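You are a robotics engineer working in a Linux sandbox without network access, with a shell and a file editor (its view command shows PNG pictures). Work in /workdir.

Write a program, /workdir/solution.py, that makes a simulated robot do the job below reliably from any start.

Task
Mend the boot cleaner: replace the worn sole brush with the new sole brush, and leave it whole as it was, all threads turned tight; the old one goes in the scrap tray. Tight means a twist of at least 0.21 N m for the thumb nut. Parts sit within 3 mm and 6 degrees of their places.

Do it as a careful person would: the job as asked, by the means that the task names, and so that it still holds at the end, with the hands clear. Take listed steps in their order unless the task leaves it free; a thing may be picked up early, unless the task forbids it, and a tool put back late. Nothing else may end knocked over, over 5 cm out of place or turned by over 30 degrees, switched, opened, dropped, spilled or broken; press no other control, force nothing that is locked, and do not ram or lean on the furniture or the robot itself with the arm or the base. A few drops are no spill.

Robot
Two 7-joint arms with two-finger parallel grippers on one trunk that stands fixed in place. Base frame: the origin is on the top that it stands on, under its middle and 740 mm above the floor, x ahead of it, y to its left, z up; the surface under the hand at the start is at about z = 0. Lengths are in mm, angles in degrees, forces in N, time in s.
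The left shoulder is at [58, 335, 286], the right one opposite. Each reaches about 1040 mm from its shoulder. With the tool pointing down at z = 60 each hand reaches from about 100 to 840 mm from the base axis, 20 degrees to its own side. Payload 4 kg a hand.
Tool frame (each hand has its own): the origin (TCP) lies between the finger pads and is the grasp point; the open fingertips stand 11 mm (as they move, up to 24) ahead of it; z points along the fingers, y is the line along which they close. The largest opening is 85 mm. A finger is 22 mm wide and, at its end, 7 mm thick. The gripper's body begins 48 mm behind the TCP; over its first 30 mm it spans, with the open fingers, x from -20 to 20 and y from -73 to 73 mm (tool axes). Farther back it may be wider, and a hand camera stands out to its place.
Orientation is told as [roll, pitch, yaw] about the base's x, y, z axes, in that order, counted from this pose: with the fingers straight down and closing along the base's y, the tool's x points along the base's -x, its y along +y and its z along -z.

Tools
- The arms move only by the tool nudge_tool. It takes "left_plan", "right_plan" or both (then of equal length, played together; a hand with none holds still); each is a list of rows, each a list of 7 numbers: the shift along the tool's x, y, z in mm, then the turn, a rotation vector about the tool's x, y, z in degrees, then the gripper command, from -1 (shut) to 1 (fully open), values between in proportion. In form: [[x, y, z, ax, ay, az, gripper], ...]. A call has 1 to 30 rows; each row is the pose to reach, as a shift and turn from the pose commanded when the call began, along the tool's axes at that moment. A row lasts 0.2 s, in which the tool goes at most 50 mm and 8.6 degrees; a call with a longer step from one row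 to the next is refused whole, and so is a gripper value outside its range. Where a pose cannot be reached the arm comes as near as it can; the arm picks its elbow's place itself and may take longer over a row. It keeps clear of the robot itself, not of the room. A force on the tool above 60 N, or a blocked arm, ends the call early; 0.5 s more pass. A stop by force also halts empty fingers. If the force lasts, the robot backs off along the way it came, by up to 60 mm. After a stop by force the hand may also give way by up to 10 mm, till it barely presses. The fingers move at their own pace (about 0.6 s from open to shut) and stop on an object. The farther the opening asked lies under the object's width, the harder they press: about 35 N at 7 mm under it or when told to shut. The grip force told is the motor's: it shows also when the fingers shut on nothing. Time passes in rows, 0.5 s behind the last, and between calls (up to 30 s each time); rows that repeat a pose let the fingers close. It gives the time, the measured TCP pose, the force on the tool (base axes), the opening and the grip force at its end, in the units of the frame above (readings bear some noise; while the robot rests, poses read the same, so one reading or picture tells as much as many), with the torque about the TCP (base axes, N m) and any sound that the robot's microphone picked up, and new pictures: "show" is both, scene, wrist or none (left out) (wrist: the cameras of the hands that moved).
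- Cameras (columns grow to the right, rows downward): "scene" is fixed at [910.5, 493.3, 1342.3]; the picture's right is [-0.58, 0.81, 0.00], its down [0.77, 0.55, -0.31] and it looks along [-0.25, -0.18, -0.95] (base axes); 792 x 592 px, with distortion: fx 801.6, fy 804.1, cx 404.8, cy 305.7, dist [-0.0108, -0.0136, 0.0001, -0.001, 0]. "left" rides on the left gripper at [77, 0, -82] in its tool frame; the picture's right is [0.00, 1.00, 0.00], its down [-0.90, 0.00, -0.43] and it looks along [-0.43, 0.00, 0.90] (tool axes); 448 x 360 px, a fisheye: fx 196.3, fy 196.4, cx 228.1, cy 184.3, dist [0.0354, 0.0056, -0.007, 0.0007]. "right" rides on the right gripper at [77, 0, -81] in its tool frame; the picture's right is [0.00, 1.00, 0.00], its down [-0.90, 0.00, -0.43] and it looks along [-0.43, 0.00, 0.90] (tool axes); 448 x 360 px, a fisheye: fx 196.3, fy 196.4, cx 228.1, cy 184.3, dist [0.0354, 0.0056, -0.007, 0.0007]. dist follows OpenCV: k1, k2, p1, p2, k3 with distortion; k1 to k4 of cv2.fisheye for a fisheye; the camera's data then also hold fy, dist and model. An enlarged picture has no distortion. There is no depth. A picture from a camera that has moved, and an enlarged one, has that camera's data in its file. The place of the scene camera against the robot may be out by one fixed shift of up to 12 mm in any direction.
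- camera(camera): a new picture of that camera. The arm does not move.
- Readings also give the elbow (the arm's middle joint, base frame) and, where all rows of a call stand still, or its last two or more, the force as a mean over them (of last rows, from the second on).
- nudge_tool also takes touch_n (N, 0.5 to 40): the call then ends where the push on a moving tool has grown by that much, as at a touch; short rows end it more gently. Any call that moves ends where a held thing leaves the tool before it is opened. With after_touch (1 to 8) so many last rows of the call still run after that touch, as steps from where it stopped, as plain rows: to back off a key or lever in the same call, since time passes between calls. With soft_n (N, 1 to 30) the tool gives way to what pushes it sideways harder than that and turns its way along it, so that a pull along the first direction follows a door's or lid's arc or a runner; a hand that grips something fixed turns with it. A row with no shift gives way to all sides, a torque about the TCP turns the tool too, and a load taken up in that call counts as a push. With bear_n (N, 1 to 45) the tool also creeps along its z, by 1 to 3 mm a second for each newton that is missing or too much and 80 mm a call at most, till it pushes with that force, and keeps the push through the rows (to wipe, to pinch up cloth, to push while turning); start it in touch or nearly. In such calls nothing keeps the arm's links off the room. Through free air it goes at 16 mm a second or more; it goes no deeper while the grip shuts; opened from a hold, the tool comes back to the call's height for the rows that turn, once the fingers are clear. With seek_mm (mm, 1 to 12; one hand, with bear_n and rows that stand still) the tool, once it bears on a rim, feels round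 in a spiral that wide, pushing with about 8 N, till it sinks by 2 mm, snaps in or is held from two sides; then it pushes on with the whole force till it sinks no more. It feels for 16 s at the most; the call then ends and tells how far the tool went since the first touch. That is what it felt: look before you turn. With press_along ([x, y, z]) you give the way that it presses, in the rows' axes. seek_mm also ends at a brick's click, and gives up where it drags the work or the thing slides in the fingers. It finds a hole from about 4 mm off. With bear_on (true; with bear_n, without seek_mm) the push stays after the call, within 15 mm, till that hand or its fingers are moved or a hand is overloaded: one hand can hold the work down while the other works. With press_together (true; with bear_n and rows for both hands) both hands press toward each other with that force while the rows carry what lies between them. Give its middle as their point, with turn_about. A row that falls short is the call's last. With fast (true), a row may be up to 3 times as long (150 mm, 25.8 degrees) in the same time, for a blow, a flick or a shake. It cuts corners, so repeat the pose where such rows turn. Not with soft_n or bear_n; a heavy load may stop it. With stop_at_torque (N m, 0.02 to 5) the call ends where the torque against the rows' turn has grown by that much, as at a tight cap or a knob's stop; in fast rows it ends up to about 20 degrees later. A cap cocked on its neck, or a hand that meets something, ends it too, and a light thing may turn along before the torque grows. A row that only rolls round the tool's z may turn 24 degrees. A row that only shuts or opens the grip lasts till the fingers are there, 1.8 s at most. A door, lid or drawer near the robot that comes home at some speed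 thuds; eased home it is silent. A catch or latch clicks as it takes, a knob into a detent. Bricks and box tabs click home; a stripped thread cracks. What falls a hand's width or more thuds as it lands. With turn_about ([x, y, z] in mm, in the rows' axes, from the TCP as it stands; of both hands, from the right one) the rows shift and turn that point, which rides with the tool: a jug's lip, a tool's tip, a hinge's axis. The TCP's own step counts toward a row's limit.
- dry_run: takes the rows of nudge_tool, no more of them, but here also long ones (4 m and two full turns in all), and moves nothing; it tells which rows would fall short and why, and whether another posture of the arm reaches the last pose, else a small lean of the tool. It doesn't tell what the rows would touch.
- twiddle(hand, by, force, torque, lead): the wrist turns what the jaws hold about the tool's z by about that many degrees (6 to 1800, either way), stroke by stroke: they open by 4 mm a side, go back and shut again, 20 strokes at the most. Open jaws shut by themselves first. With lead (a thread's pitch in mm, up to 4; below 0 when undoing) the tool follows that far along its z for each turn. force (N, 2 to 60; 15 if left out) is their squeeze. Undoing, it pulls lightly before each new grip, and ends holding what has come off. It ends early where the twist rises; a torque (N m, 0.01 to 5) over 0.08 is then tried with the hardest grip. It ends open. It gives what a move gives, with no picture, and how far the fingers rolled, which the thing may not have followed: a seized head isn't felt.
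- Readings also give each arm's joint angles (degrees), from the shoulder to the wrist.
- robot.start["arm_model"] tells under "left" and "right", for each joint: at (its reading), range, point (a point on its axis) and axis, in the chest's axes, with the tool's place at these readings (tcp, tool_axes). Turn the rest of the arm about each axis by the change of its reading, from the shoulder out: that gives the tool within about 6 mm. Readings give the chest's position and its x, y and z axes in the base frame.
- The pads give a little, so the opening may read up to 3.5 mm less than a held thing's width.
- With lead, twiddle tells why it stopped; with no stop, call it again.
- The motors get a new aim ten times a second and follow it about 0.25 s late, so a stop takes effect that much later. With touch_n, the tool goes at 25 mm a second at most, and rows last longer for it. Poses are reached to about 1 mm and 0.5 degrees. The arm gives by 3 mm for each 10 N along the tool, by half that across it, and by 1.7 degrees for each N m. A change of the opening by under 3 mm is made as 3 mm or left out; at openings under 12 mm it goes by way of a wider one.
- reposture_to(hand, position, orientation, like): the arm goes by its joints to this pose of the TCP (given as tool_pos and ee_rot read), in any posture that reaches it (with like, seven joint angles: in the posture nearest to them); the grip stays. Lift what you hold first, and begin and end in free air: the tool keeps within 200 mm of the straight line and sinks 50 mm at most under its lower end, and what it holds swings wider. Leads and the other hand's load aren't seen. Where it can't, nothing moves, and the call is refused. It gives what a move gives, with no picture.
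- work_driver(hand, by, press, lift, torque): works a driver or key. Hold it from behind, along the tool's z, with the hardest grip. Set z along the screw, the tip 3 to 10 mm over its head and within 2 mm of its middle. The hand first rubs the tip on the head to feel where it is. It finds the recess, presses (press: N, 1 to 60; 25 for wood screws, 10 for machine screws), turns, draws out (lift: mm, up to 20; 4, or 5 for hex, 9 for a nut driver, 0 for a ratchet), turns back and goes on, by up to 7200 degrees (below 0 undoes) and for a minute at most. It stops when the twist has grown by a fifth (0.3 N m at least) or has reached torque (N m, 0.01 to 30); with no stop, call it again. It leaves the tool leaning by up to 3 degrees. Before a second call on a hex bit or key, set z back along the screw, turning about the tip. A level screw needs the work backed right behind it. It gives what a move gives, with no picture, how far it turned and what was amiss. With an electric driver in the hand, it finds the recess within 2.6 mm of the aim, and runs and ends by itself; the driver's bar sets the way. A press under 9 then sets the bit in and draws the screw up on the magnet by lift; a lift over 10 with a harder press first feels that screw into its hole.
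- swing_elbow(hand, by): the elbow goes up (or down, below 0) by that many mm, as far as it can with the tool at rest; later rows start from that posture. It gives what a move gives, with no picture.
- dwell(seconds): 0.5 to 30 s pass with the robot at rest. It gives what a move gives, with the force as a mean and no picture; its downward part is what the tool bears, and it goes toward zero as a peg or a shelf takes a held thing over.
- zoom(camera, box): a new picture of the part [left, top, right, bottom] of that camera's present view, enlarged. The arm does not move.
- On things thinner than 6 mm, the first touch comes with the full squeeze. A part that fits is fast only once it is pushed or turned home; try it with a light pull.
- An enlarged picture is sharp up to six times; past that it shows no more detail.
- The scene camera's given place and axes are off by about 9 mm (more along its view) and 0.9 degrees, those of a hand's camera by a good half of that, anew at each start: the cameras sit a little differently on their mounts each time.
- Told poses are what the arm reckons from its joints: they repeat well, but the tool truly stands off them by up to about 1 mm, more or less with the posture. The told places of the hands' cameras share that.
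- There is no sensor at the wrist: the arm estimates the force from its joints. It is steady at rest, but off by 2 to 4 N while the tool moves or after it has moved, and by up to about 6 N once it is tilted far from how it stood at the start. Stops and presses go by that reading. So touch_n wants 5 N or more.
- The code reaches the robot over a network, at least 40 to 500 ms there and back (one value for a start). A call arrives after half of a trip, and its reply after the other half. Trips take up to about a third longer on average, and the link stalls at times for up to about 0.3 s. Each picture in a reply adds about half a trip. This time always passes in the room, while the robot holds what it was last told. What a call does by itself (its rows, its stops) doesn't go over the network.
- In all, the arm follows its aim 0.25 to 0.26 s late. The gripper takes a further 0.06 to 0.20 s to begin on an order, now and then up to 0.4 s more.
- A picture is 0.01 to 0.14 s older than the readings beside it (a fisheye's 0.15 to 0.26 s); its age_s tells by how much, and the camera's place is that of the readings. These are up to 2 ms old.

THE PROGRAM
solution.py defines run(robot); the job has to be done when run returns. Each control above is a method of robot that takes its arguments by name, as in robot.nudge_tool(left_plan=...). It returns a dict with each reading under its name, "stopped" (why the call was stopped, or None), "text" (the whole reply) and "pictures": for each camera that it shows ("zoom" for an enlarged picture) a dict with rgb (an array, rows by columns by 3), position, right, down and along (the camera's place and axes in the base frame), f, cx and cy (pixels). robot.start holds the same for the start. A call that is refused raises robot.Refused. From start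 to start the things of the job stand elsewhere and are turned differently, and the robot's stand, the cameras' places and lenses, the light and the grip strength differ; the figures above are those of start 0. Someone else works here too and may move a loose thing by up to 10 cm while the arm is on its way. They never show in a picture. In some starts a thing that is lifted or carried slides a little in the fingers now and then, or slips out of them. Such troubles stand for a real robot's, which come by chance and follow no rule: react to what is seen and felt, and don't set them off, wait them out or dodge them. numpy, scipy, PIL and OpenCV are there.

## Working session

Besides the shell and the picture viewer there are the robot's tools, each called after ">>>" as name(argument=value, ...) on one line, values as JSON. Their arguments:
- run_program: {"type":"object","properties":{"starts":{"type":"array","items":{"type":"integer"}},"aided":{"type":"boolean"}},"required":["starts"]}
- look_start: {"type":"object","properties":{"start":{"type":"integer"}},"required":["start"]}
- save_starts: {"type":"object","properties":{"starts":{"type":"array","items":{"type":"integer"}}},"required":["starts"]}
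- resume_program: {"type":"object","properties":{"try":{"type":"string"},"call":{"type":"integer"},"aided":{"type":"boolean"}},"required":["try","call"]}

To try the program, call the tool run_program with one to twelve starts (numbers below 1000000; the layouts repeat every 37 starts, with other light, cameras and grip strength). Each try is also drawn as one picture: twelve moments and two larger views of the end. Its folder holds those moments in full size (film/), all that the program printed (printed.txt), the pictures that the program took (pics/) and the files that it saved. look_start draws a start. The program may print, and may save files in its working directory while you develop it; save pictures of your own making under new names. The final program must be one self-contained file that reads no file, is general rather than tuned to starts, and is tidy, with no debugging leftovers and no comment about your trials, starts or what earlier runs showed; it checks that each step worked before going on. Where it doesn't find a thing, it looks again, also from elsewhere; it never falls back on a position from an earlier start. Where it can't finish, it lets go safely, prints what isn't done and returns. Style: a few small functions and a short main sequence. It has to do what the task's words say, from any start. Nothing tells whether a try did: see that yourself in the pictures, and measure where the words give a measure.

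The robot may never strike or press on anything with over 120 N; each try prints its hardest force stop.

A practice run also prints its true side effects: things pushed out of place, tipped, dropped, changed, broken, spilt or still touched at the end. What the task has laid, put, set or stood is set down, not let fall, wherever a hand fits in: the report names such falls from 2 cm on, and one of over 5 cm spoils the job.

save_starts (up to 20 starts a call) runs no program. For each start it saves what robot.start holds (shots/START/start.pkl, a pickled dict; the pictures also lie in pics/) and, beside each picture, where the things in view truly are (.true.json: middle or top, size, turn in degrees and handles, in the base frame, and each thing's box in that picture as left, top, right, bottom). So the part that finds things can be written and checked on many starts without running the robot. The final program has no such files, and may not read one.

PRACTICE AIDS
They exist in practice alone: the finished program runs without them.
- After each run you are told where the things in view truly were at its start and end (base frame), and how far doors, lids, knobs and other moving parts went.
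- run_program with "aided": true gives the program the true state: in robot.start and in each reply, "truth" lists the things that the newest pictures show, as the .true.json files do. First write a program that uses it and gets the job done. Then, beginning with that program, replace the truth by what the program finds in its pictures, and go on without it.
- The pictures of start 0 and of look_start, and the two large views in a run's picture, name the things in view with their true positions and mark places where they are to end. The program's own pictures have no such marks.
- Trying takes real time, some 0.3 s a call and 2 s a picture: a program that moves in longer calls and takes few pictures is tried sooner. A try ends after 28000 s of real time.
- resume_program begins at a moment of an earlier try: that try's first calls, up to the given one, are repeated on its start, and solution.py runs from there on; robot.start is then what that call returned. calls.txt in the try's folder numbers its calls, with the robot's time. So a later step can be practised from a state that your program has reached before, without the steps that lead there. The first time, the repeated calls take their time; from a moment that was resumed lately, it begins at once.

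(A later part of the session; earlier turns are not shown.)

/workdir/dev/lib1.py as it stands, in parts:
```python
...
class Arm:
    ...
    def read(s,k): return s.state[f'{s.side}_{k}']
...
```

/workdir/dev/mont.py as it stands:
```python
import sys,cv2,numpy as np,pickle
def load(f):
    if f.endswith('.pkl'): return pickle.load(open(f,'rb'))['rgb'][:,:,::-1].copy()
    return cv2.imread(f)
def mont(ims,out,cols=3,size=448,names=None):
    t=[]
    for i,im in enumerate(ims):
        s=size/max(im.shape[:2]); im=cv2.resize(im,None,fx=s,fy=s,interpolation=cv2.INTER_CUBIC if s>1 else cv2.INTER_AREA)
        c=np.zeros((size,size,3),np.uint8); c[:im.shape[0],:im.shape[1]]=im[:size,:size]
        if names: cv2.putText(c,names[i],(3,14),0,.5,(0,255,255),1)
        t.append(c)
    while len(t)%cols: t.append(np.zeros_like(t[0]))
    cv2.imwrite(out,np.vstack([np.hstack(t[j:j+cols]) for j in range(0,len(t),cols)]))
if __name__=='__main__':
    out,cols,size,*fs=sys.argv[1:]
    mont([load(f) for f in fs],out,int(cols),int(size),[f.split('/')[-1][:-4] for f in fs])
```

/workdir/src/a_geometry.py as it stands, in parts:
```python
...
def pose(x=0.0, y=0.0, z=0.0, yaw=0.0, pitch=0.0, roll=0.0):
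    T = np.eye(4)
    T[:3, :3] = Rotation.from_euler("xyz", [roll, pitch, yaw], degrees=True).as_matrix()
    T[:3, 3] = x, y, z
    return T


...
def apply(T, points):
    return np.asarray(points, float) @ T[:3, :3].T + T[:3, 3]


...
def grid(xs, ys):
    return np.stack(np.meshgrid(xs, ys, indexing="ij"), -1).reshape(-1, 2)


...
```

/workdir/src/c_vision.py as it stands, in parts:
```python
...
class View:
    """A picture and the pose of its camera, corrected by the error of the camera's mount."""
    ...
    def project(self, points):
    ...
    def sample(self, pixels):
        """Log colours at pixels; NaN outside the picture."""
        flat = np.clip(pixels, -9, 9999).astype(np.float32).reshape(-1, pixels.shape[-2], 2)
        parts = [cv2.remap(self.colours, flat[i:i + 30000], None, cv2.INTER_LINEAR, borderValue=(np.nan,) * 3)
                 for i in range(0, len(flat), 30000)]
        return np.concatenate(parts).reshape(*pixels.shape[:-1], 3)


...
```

View /tmp/sc0.png

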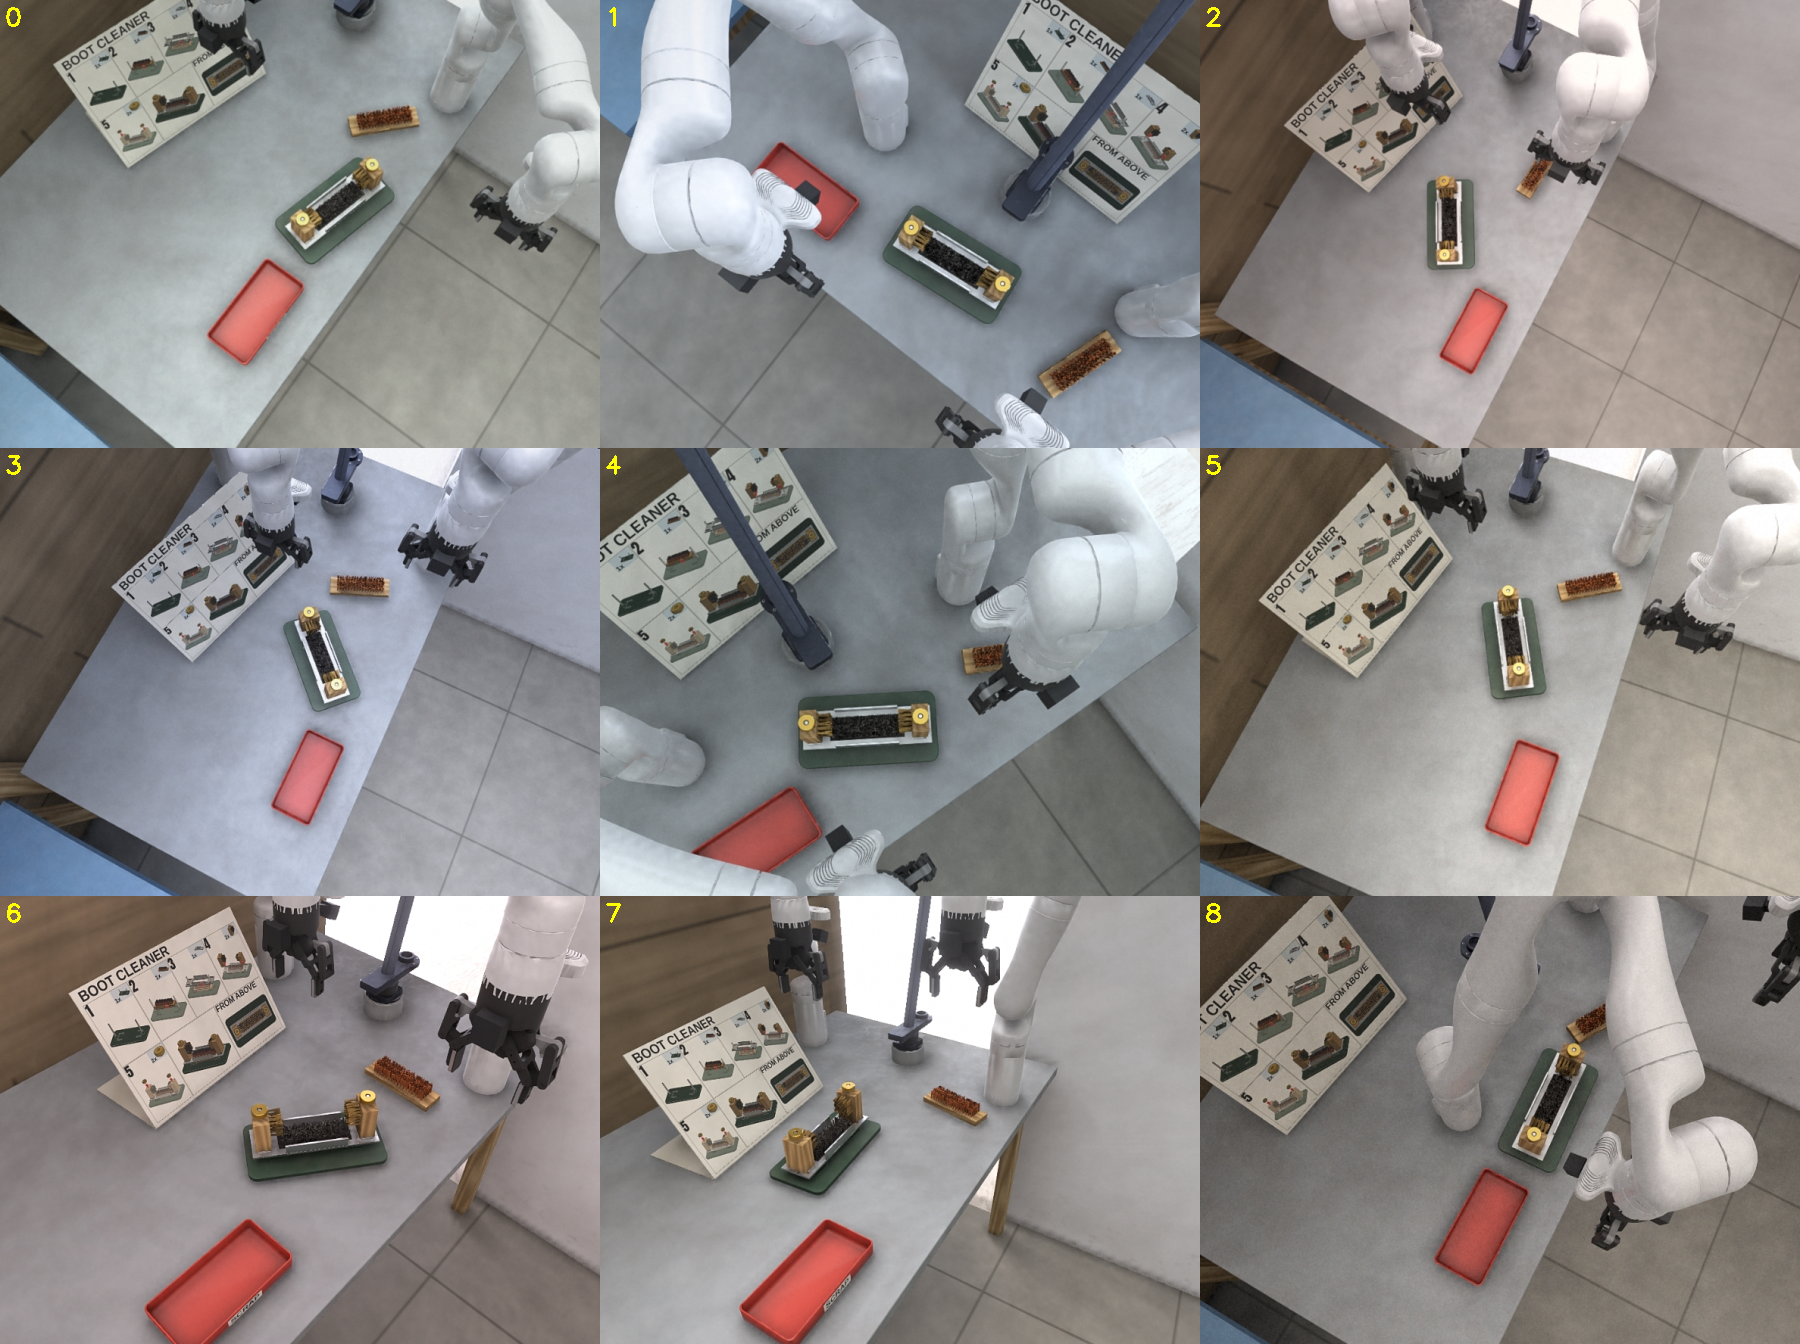

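View /tmp/sc1.png

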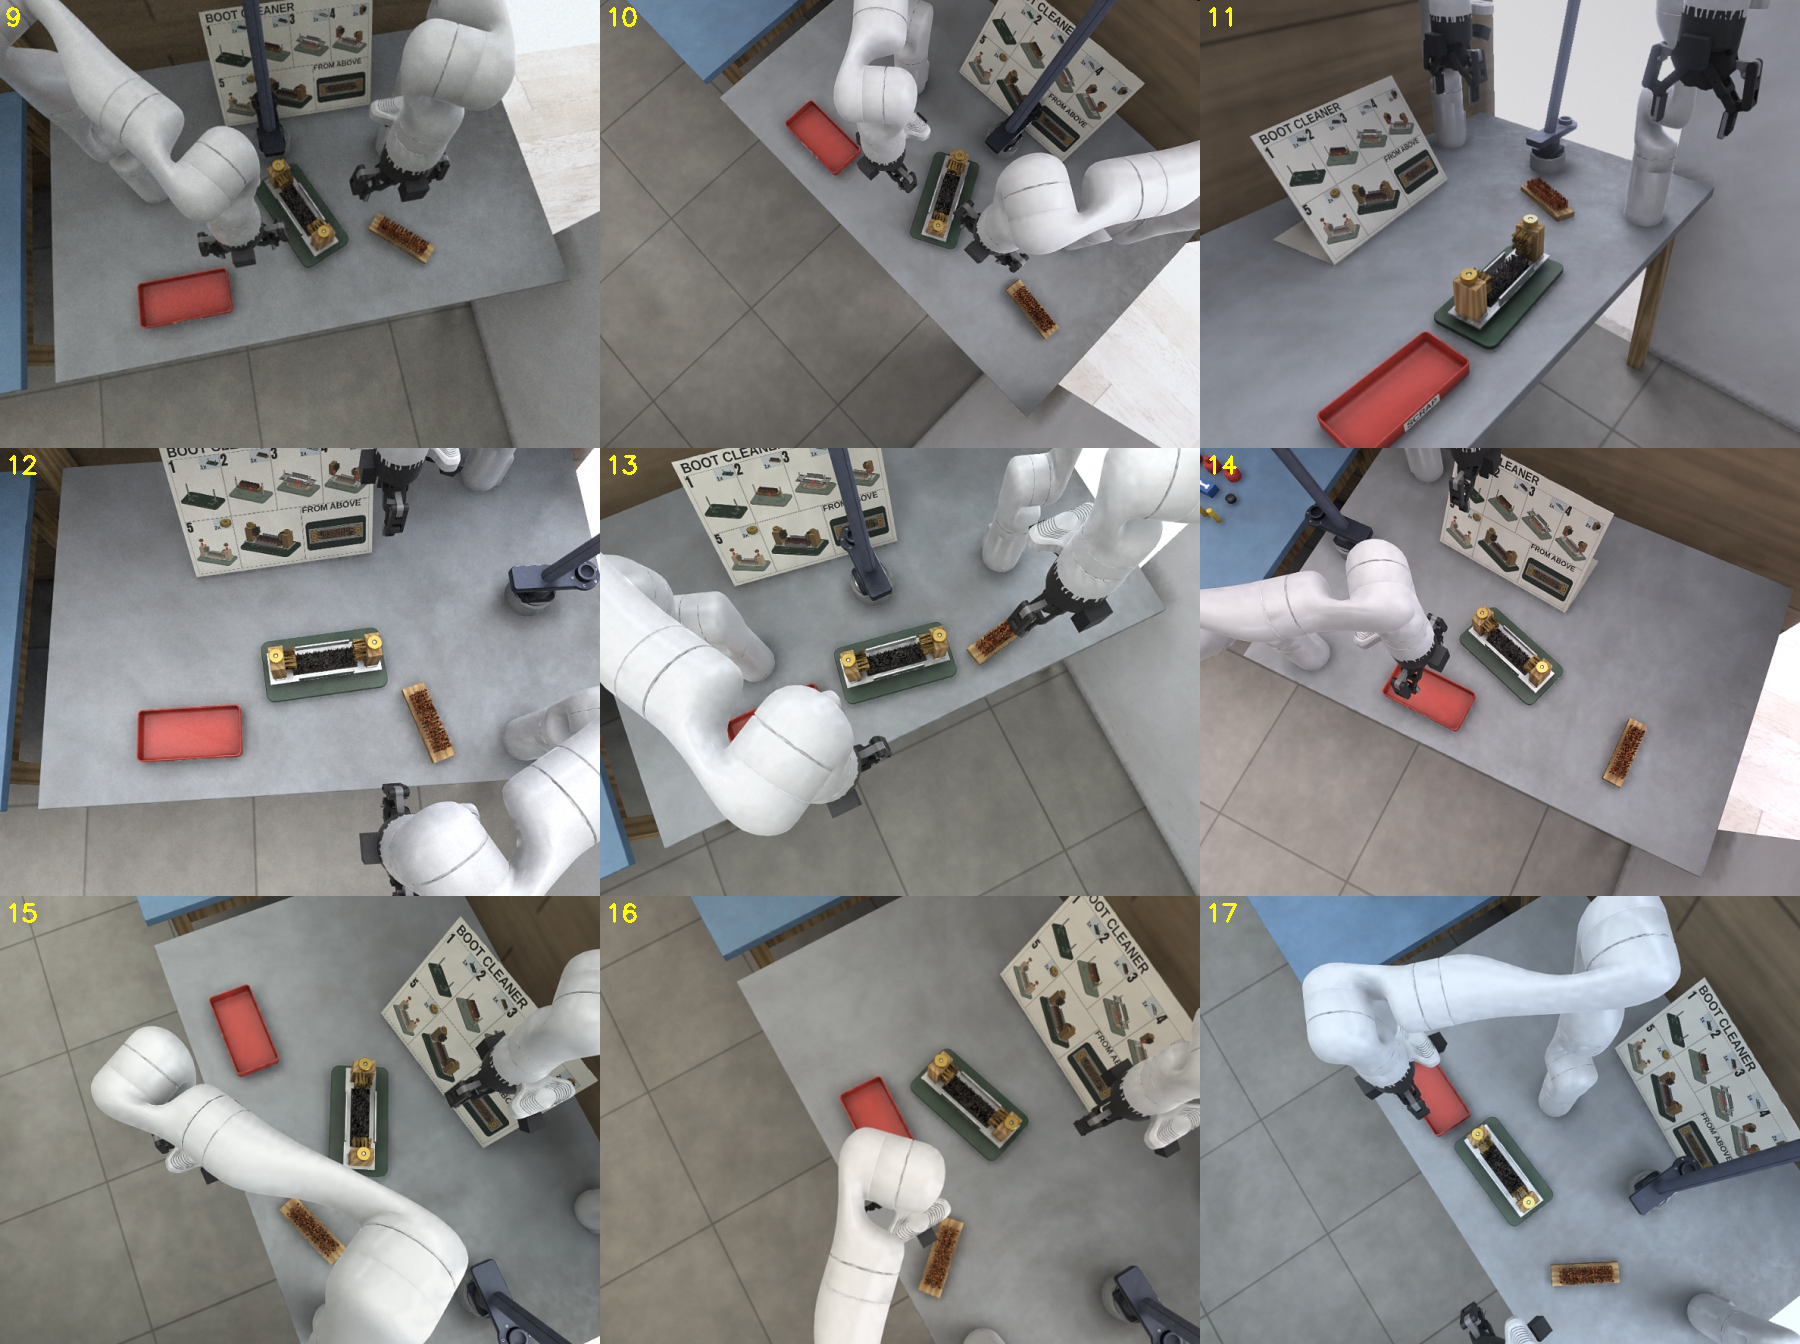

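```bash
cd /workdir; ls runs/008_start0/*.pkl | tr '\n' ' '; cd runs/008_start0; python3 ../../dev/mont.py /tmp/m.png 4 448 r01_park.pkl l01_survey.pkl l08_nuthand.pkl l09_post.pkl l16_sidehand.pkl l30_framehand.pkl l41_bare.pkl l42_bare.pkl l43_bare.pkl l44_bare.pkl l38_wornhand.pkl l40_tray.pkl; python3 - <<'E'
import pickle,numpy as np
d=pickle.load(open('/workdir/shots/0/start.pkl','rb'))
print(d.keys())
print([ (j['range']) for j in d['arm_model']['left']['joints']] if 'joints' in d['arm_model']['left'] else d['arm_model']['left'])
for f in ('l01_survey','l08_nuthand','l17_sidehand','l16_sidehand'):
    p=pickle.load(open(f+'.pkl','rb')); print(f,{k:(v if k!='rgb' else v.shape) for k,v in p.items() if k not in('truth','hand')})
E
```

```text
runs/008_start0/l01_survey.pkl runs/008_start0/l02_cal.pkl runs/008_start0/l03_calnut.pkl runs/008_start0/l04_cal.pkl runs/008_start0/l05_calnut.pkl runs/008_start0/l06_cal.pkl runs/008_start0/l07_calnut.pkl runs/008_start0/l08_nuthand.pkl runs/008_start0/l09_post.pkl runs/008_start0/l10_nuttable.pkl runs/008_start0/l11_nuthand.pkl runs/008_start0/l12_post.pkl runs/008_start0/l13_nuttable.pkl runs/008_start0/l14_sidepost.pkl runs/008_start0/l15_sidegrip.pkl runs/008_start0/l16_sidehand.pkl runs/008_start0/l17_sidehand.pkl runs/008_start0/l18_sidetable.pkl runs/008_start0/l19_sidetable.pkl runs/008_start0/l20_sidepost.pkl runs/008_start0/l21_sidegrip.pkl runs/008_start0/l22_sidehand.pkl runs/008_start0/l23_sidehand.pkl runs/008_start0/l24_sidetable.pkl runs/008_start0/l25_sidetable.pkl runs/008_start0/l26_frameon.pkl runs/008_start0/l27_frameon.pkl runs/008_start0/l28_frameon.pkl runs/008_start0/l29_framegrip.pkl runs/008_start0/l30_framehand.pkl runs/008_start0/l31_framehand.pkl runs/008_start0/l32_framehand.pkl runs/008_start0/l33_frametable.pkl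 runs/008_start0/l34_frametable.pkl runs/008_start0/l35_frametable.pkl runs/008_start0/l36_wornon.pkl runs/008_start0/l37_worngrip.pkl runs/008_start0/l38_wornhand.pkl runs/008_start0/l39_tray.pkl runs/008_start0/l40_tray.pkl runs/008_start0/l41_bare.pkl runs/008_start0/l42_bare.pkl runs/008_start0/l43_bare.pkl runs/008_start0/l44_bare.pkl runs/008_start0/l45_new.pkl runs/008_start0/r01_park.pkl dict_keys(['stopped', 'text', 'time', 'left_tool_pos', 'left_ee_rot', 'left_ft_force', 'left_torque', 'left_opening', 'left_grip_force', 'left_joint angles', 'left_elbow', 'right_tool_pos', 'right_ee_rot', 'right_ft_force', 'right_torque', 'right_opening', 'right_grip_force', 'right_joint angles', 'right_elbow', 'chest position', 'chest axes', 'pictures', 'arm_model'])
{'at': [-20.39, 20.66, 22.38, 81.15, -7.82, 79.74, -137.12], 'range': [[-175.0, 175.0], [-126.0, 126.0], [-175.0, 175.0], [2.0, 145.0], [-175.0, 175.0], [-117.0, 117.0], [-175.0, 175.0]], 'point': [[60.0, 330.0, -128.3], [58.1, 335.0, 0.0], [125.5, 366.9, 196.9], [199.2, 388.0, 392.9], [353.7, 522.8, 354.8], [430.2, 593.6, 335.9], [430.3, 593.5, 168.5]], 'axis': [[0.0, 0.0, -1.0], [-0.3484, 0.9373, 0.0], [0.3307, 0.1229, 0.9357], [-0.6561, 0.7426, 0.1343], [0.7212, 0.6694, -0.1785], [-0.6803, 0.733, 0.0004], [-0.0005, 0.0001, -1.0]], 'slides': [False, False, False, False, False, False, False], 'tcp': [430.2, 593.5, 26.4], 'tool_axes': [[-1.0, 0.0003, 0.0005], [0.0003, 1.0, 0.0001], [-0.0005, 0.0001, -1.0]]}
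l01_survey {'position': array([551.9, 176.6, 481.4]), 'right': array([-2.961e-01, -9.552e-01,  4.000e-04]), 'down': array([-0.8612,  0.2672,  0.4323]), 'along': array([-0.413 ,  0.1276, -0.9017]), 'f': 196.3, 'cx': 228.1, 'cy': 184.3, 'fy': 196.4, 'dist': array([ 0.0354,  0.0056, -0.007 ,  0.0007]), 'model': 'fisheye', 'age_s': 0.202, 'rgb': (360, 448, 3), 'opening': 85.3}
l08_nuthand {'position': array([364.1, 374.1, 257.1]), 'right': array([0.9754, 0.2202, 0.0017]), 'down': array([ 0.1979, -0.8804,  0.4311]), 'along': array([ 0.0964, -0.4201, -0.9024]), 'f': 891.9, 'cx': 229.5, 'cy': -17.2, 'age_s': 0.212, 'rgb': (448, 448, 3), 'opening': 30.0}
l17_sidehand {'position': array([456. , 280. , 286.2]), 'right': array([-2.446e-01, -9.696e-01,  5.000e-04]), 'down': array([-0.8749,  0.221 ,  0.4311]), 'along': array([-0.4181,  0.1051, -0.9023]), 'f': 196.3, 'cx': 228.1, 'cy': 184.3, 'fy': 196.4, 'dist': array([ 0.0354,  0.0056, -0.007 ,  0.0007]), 'model': 'fisheye', 'age_s': 0.199, 'rgb': (360, 448, 3), 'opening': 50.0}
l16_sidehand {'position': array([456.1, 280. , 286.3]), 'right': array([-2.447e-01, -9.696e-01,  7.000e-04]), 'down': array([-0.8748,  0.2211,  0.4312]), 'along': array([-0.4183,  0.1049, -0.9023]), 'f': 520.7, 'cx': 224.2, 'cy': 30.6, 'age_s': 0.194, 'rgb': (448, 448, 3), 'opening': 50.0}
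```

View /tmp/m.png

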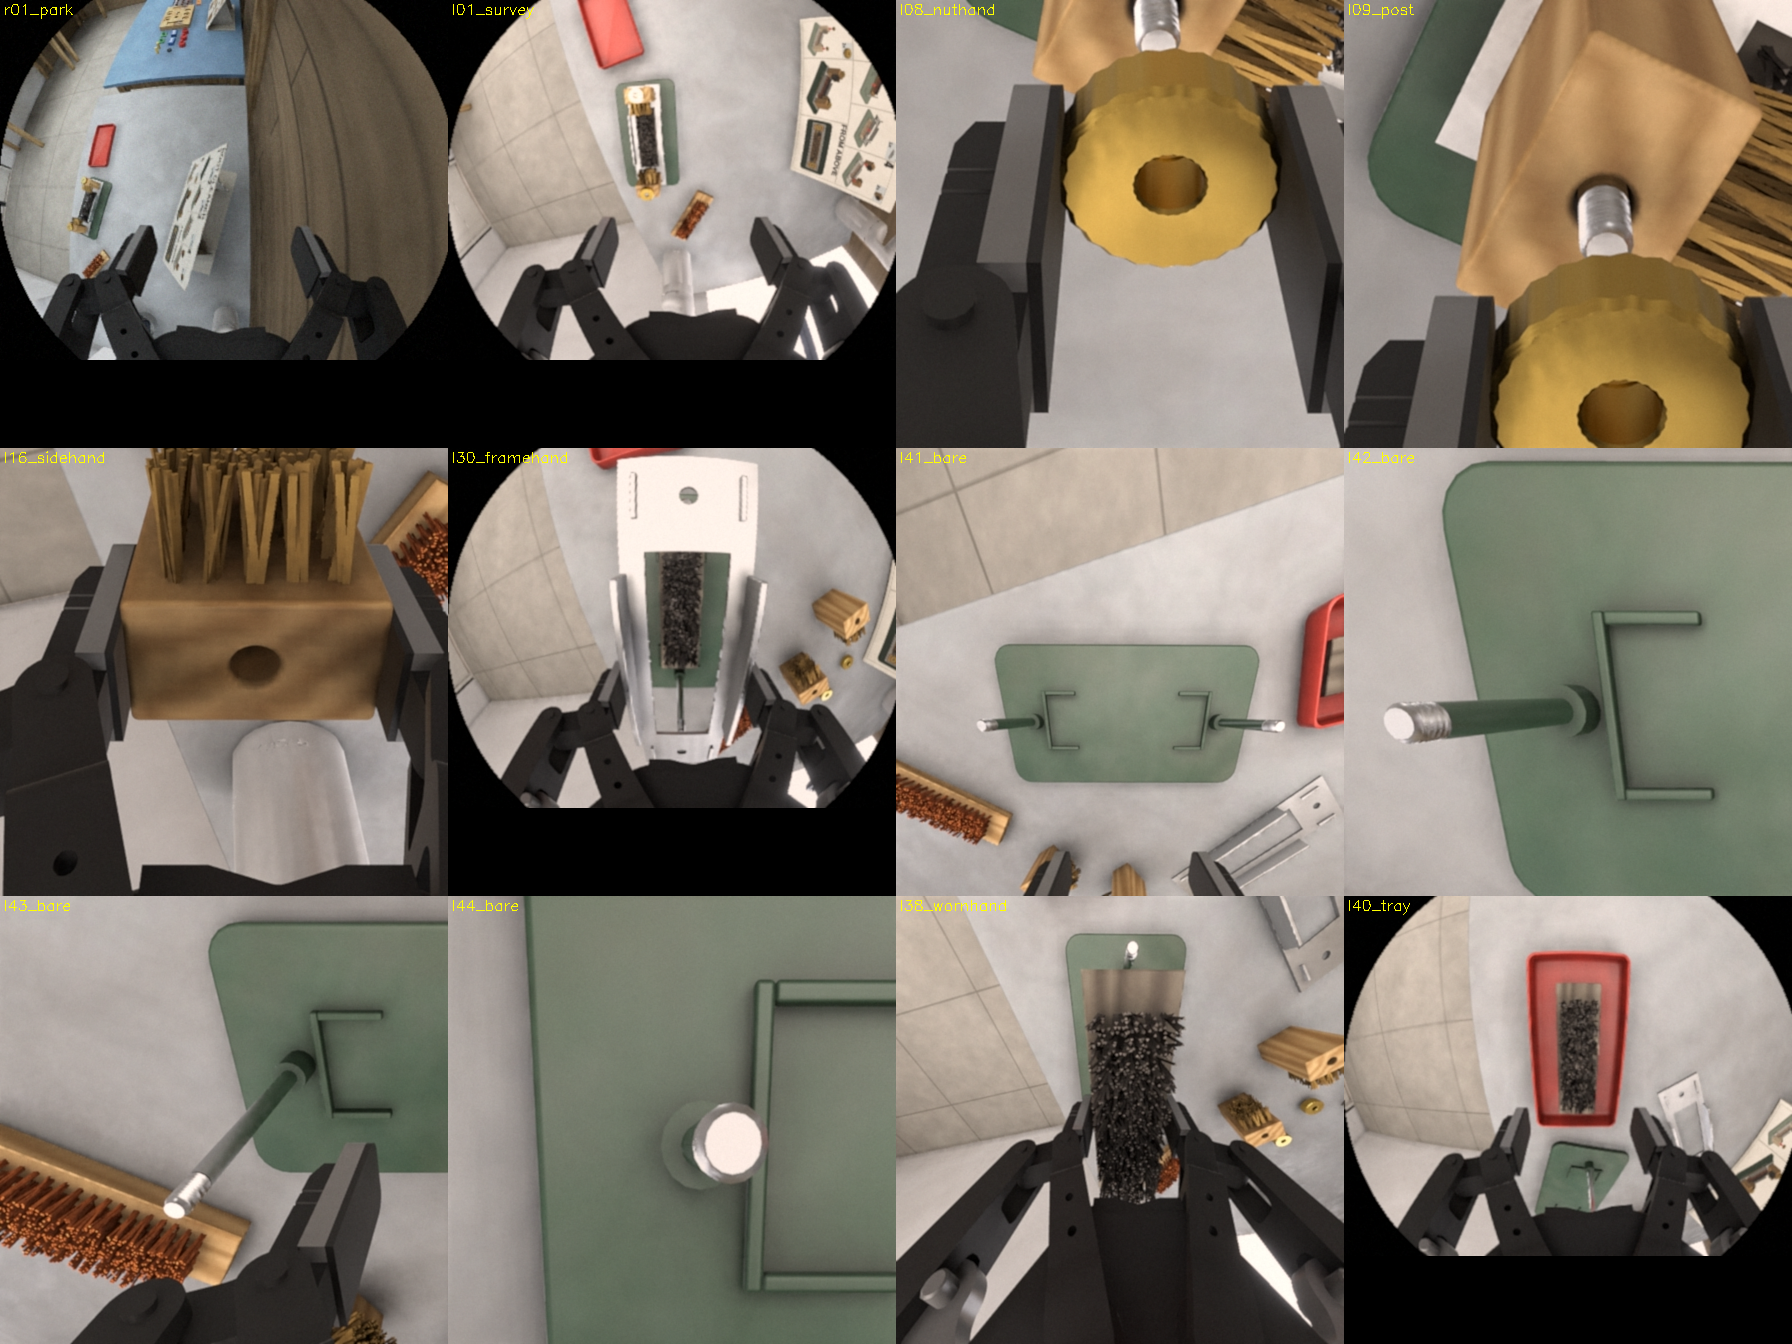

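```bash
cd /workdir; df -h /workdir | tail -1; cat > /tmp/t1.py <<'E'
exec(open('/workdir/dev/off.py').read())
import json
def truth(s):
    o={}
    for f in glob.glob(f'/workdir/shots/{s}/pics/*.true.json'):
        for x in json.load(open(f))['things']: o.setdefault(x['name'],x)
    return o
xs=np.arange(-450,1150,5.); ys=np.arange(-800,800,5.)
cells=np.c_[grid(xs,ys),np.zeros(len(xs)*len(ys))].reshape(len(xs),len(ys),3)
ims=[]
for s in map(int,sys.argv[1:]):
    d=pickle.load(open(f'/workdir/shots/{s}/start.pkl','rb')); t=truth(s)
    b=t['boot cleaner base']; B=pose(*b['centre'][:2],0,b['yaw'])
    for k in('left','right'):
        v=View(d['pictures'][k]); c=v.sample(v.project(cells))
        o=BASE.outlines[0]; ring=apply(B,(o.points+30*o.normals)*[1,1,0]); ref=np.nanmedian(v.sample(v.project(ring)),0)
        e=cv2.blur(np.nan_to_num(c-ref,nan=-1),(3,3))
        ims.append(np.clip(np.nan_to_num(np.exp(c)-25),0,255).astype(np.uint8)[::-1,::-1,::-1].copy())
        ch=np.dstack([(e[...,2]-e[...,1])*1000+128,e.mean(2)*100+128,(e[...,0]-e[...,1])*1000+128])
        ims.append(np.clip(ch,0,255).astype(np.uint8)[::-1,::-1].copy())
mont(ims,'/tmp/m.png',6,320)
E
python3 /tmp/t1.py 1 4 8 9 13 17 2 7 14
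```

```text
/dev/vda        252G  1.6G   80G   2% /
```

View /tmp/m.png

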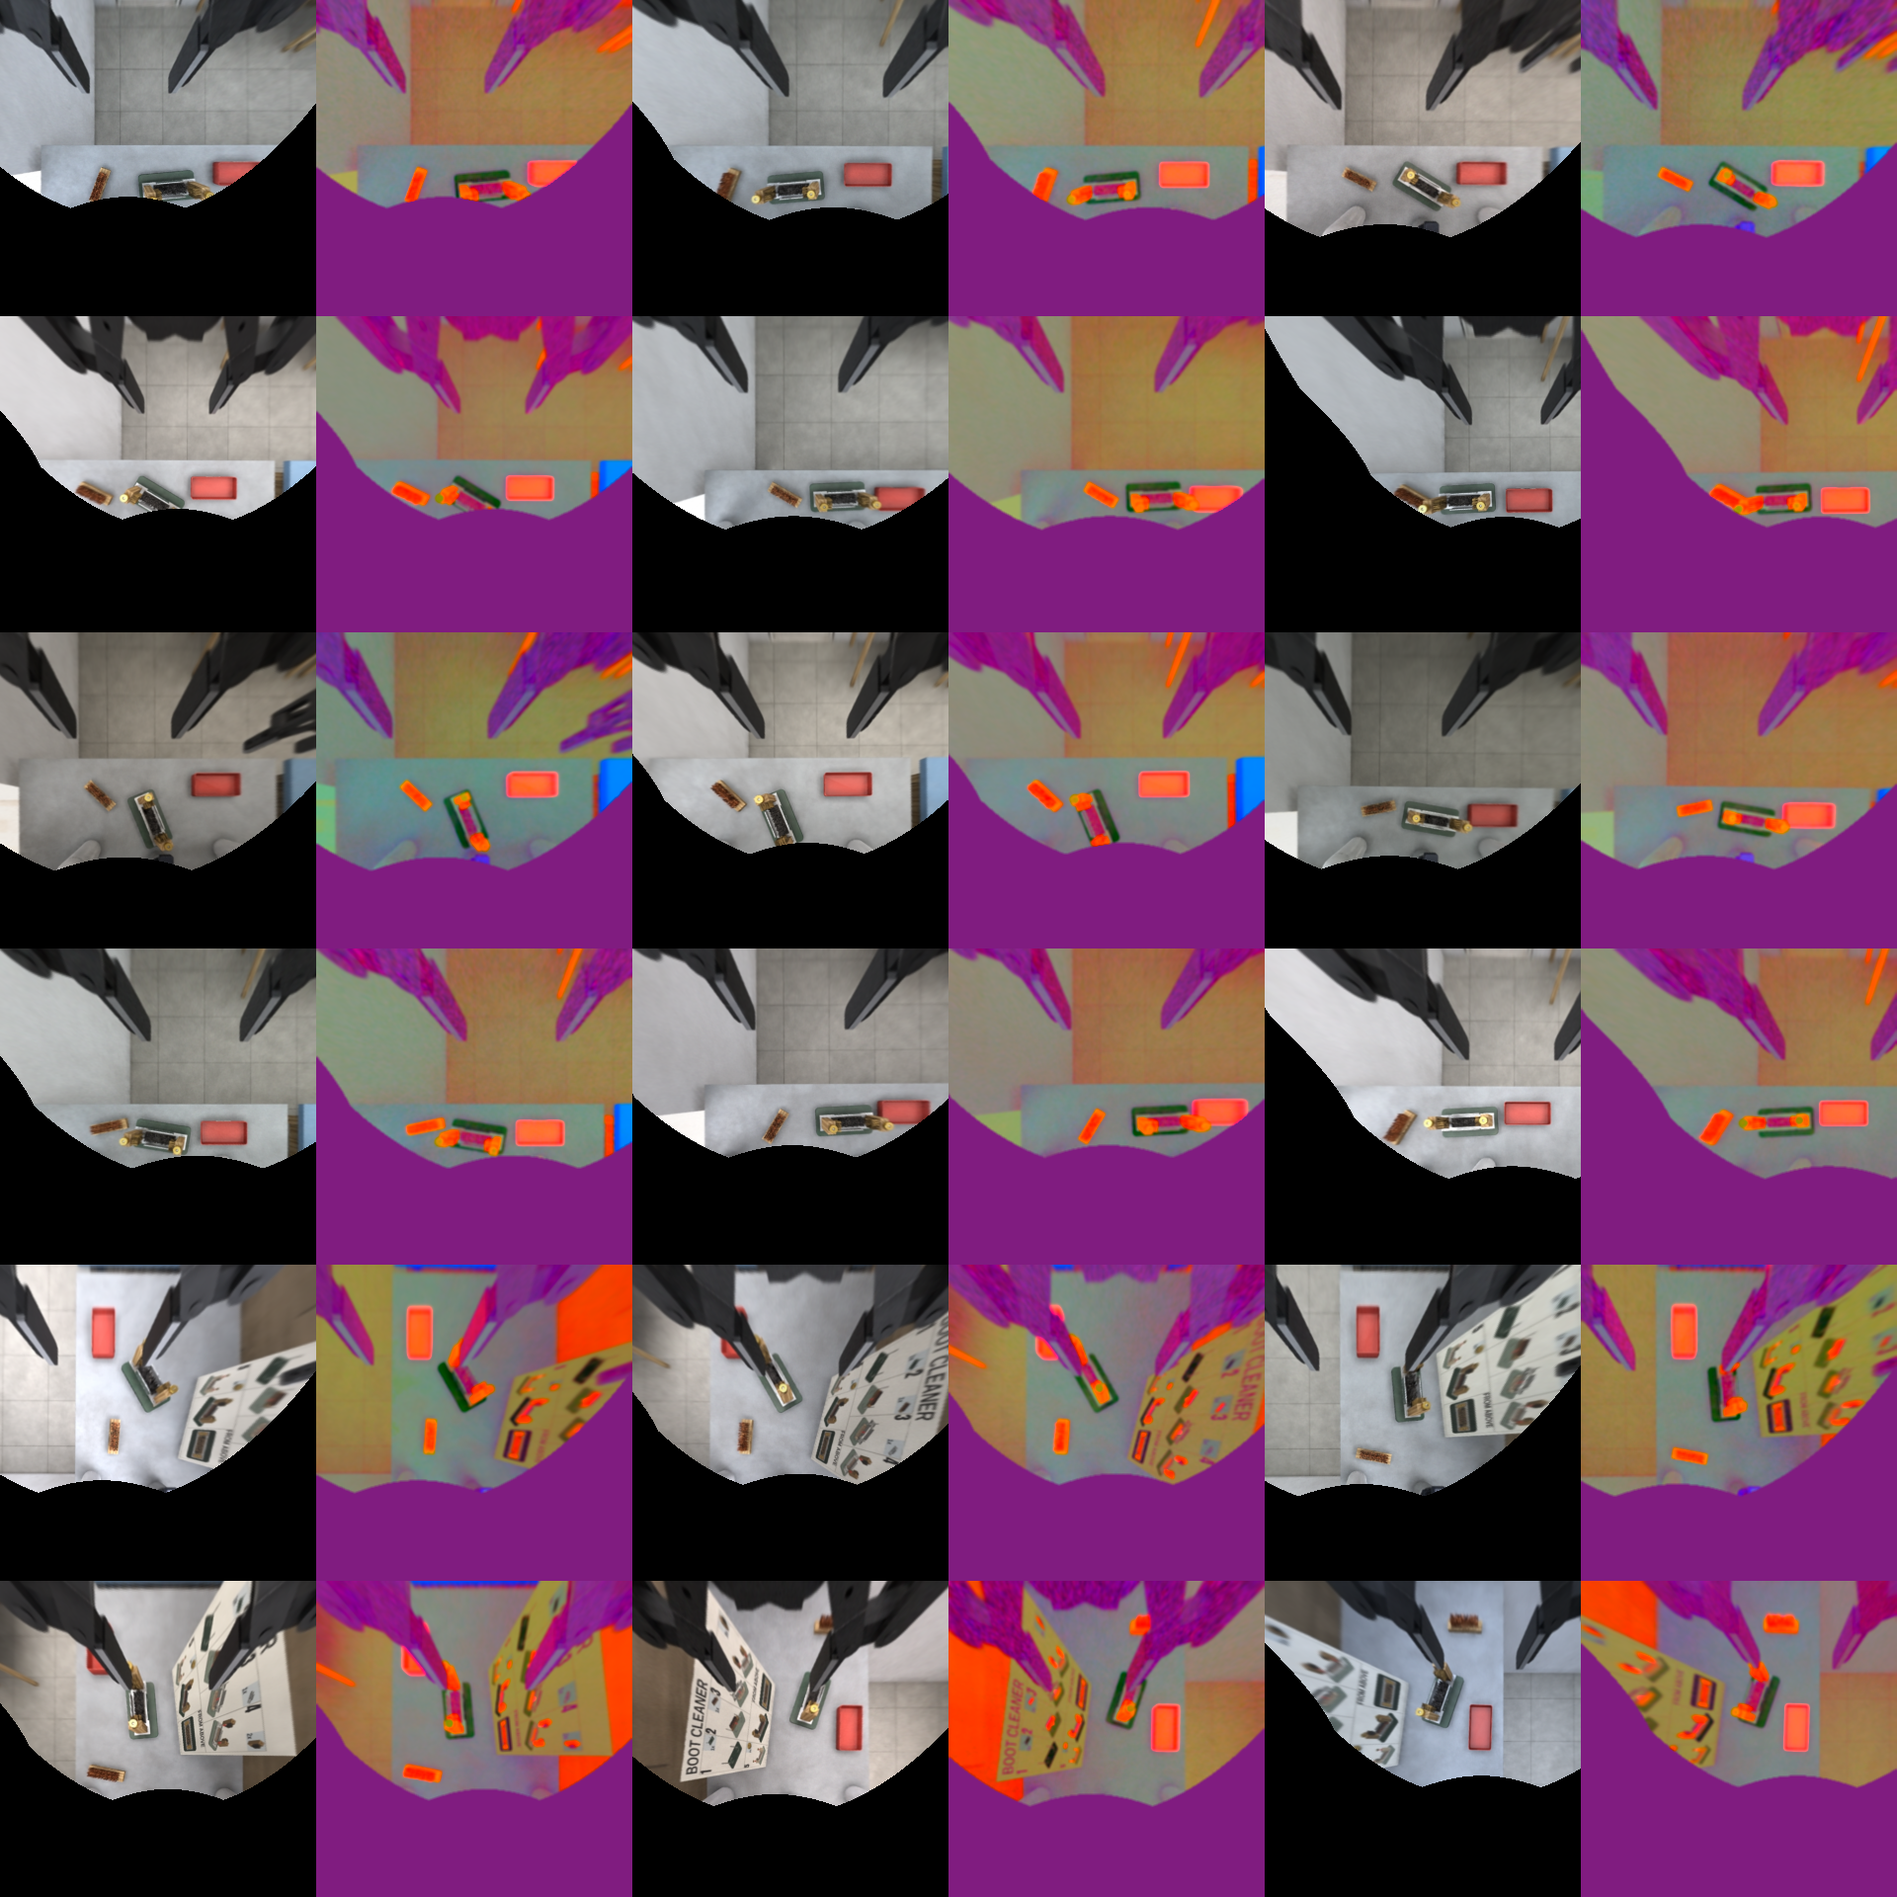

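```bash
cd /workdir; cat > /tmp/t2.py <<'E'
exec(open('/workdir/dev/off.py').read())
from scipy import ndimage
import json
def truth(s):
    o={}
    for f in glob.glob(f'/workdir/shots/{s}/pics/*.true.json'):
        for x in json.load(open(f))['things']: o.setdefault(x['name'],x)
    return o
xs=np.arange(-450,1150,5.); ys=np.arange(-800,800,5.)
cells=np.c_[grid(xs,ys),np.zeros(len(xs)*len(ys))].reshape(len(xs),len(ys),3)
ims=[]
def bare(v,B):
    o=BASE.outlines[0]; ring=np.concatenate([apply(B,(o.points+k*o.normals)*[1,1,0]) for k in (25,45)])
    c=v.sample(v.project(cells)); ref=np.nanmedian(v.sample(v.project(ring)),0)
    e=cv2.GaussianBlur(np.nan_to_num(c-ref,nan=-2),(0,0),1)
    light=e.mean(2); tint=norm(e-light[...,None],axis=2)
    edge=ndimage.gaussian_gradient_magnitude(light,0.7)
    like=ndimage.binary_opening((tint<0.022)&(np.abs(light)<0.4)&(edge<0.018),iterations=2)
    lab,n=ndimage.label(like); i=((ring[:,:2]-[xs[0],ys[0]])/5).astype(int)
    return np.isin(lab,lab[i[:,0],i[:,1]])&like,c
for s in range(27):
    d=pickle.load(open(f'/workdir/shots/{s}/start.pkl','rb')); t=truth(s)
    b=t['boot cleaner base']; B=pose(*b['centre'][:2],0,b['yaw'])
    r=[bare(View(d['pictures'][k]),B) for k in('left','right','scene')]
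    ims.append(cv2.putText((np.dstack([x[0] for x in r])*255).astype(np.uint8)[::-1,::-1].copy(),str(s),(5,20),0,.6,(0,255,255),1))
mont(ims,'/tmp/m.png',6,320)
E
python3 /tmp/t2.py 2>&1 | grep -v Warn
```

```text
(no output)
```

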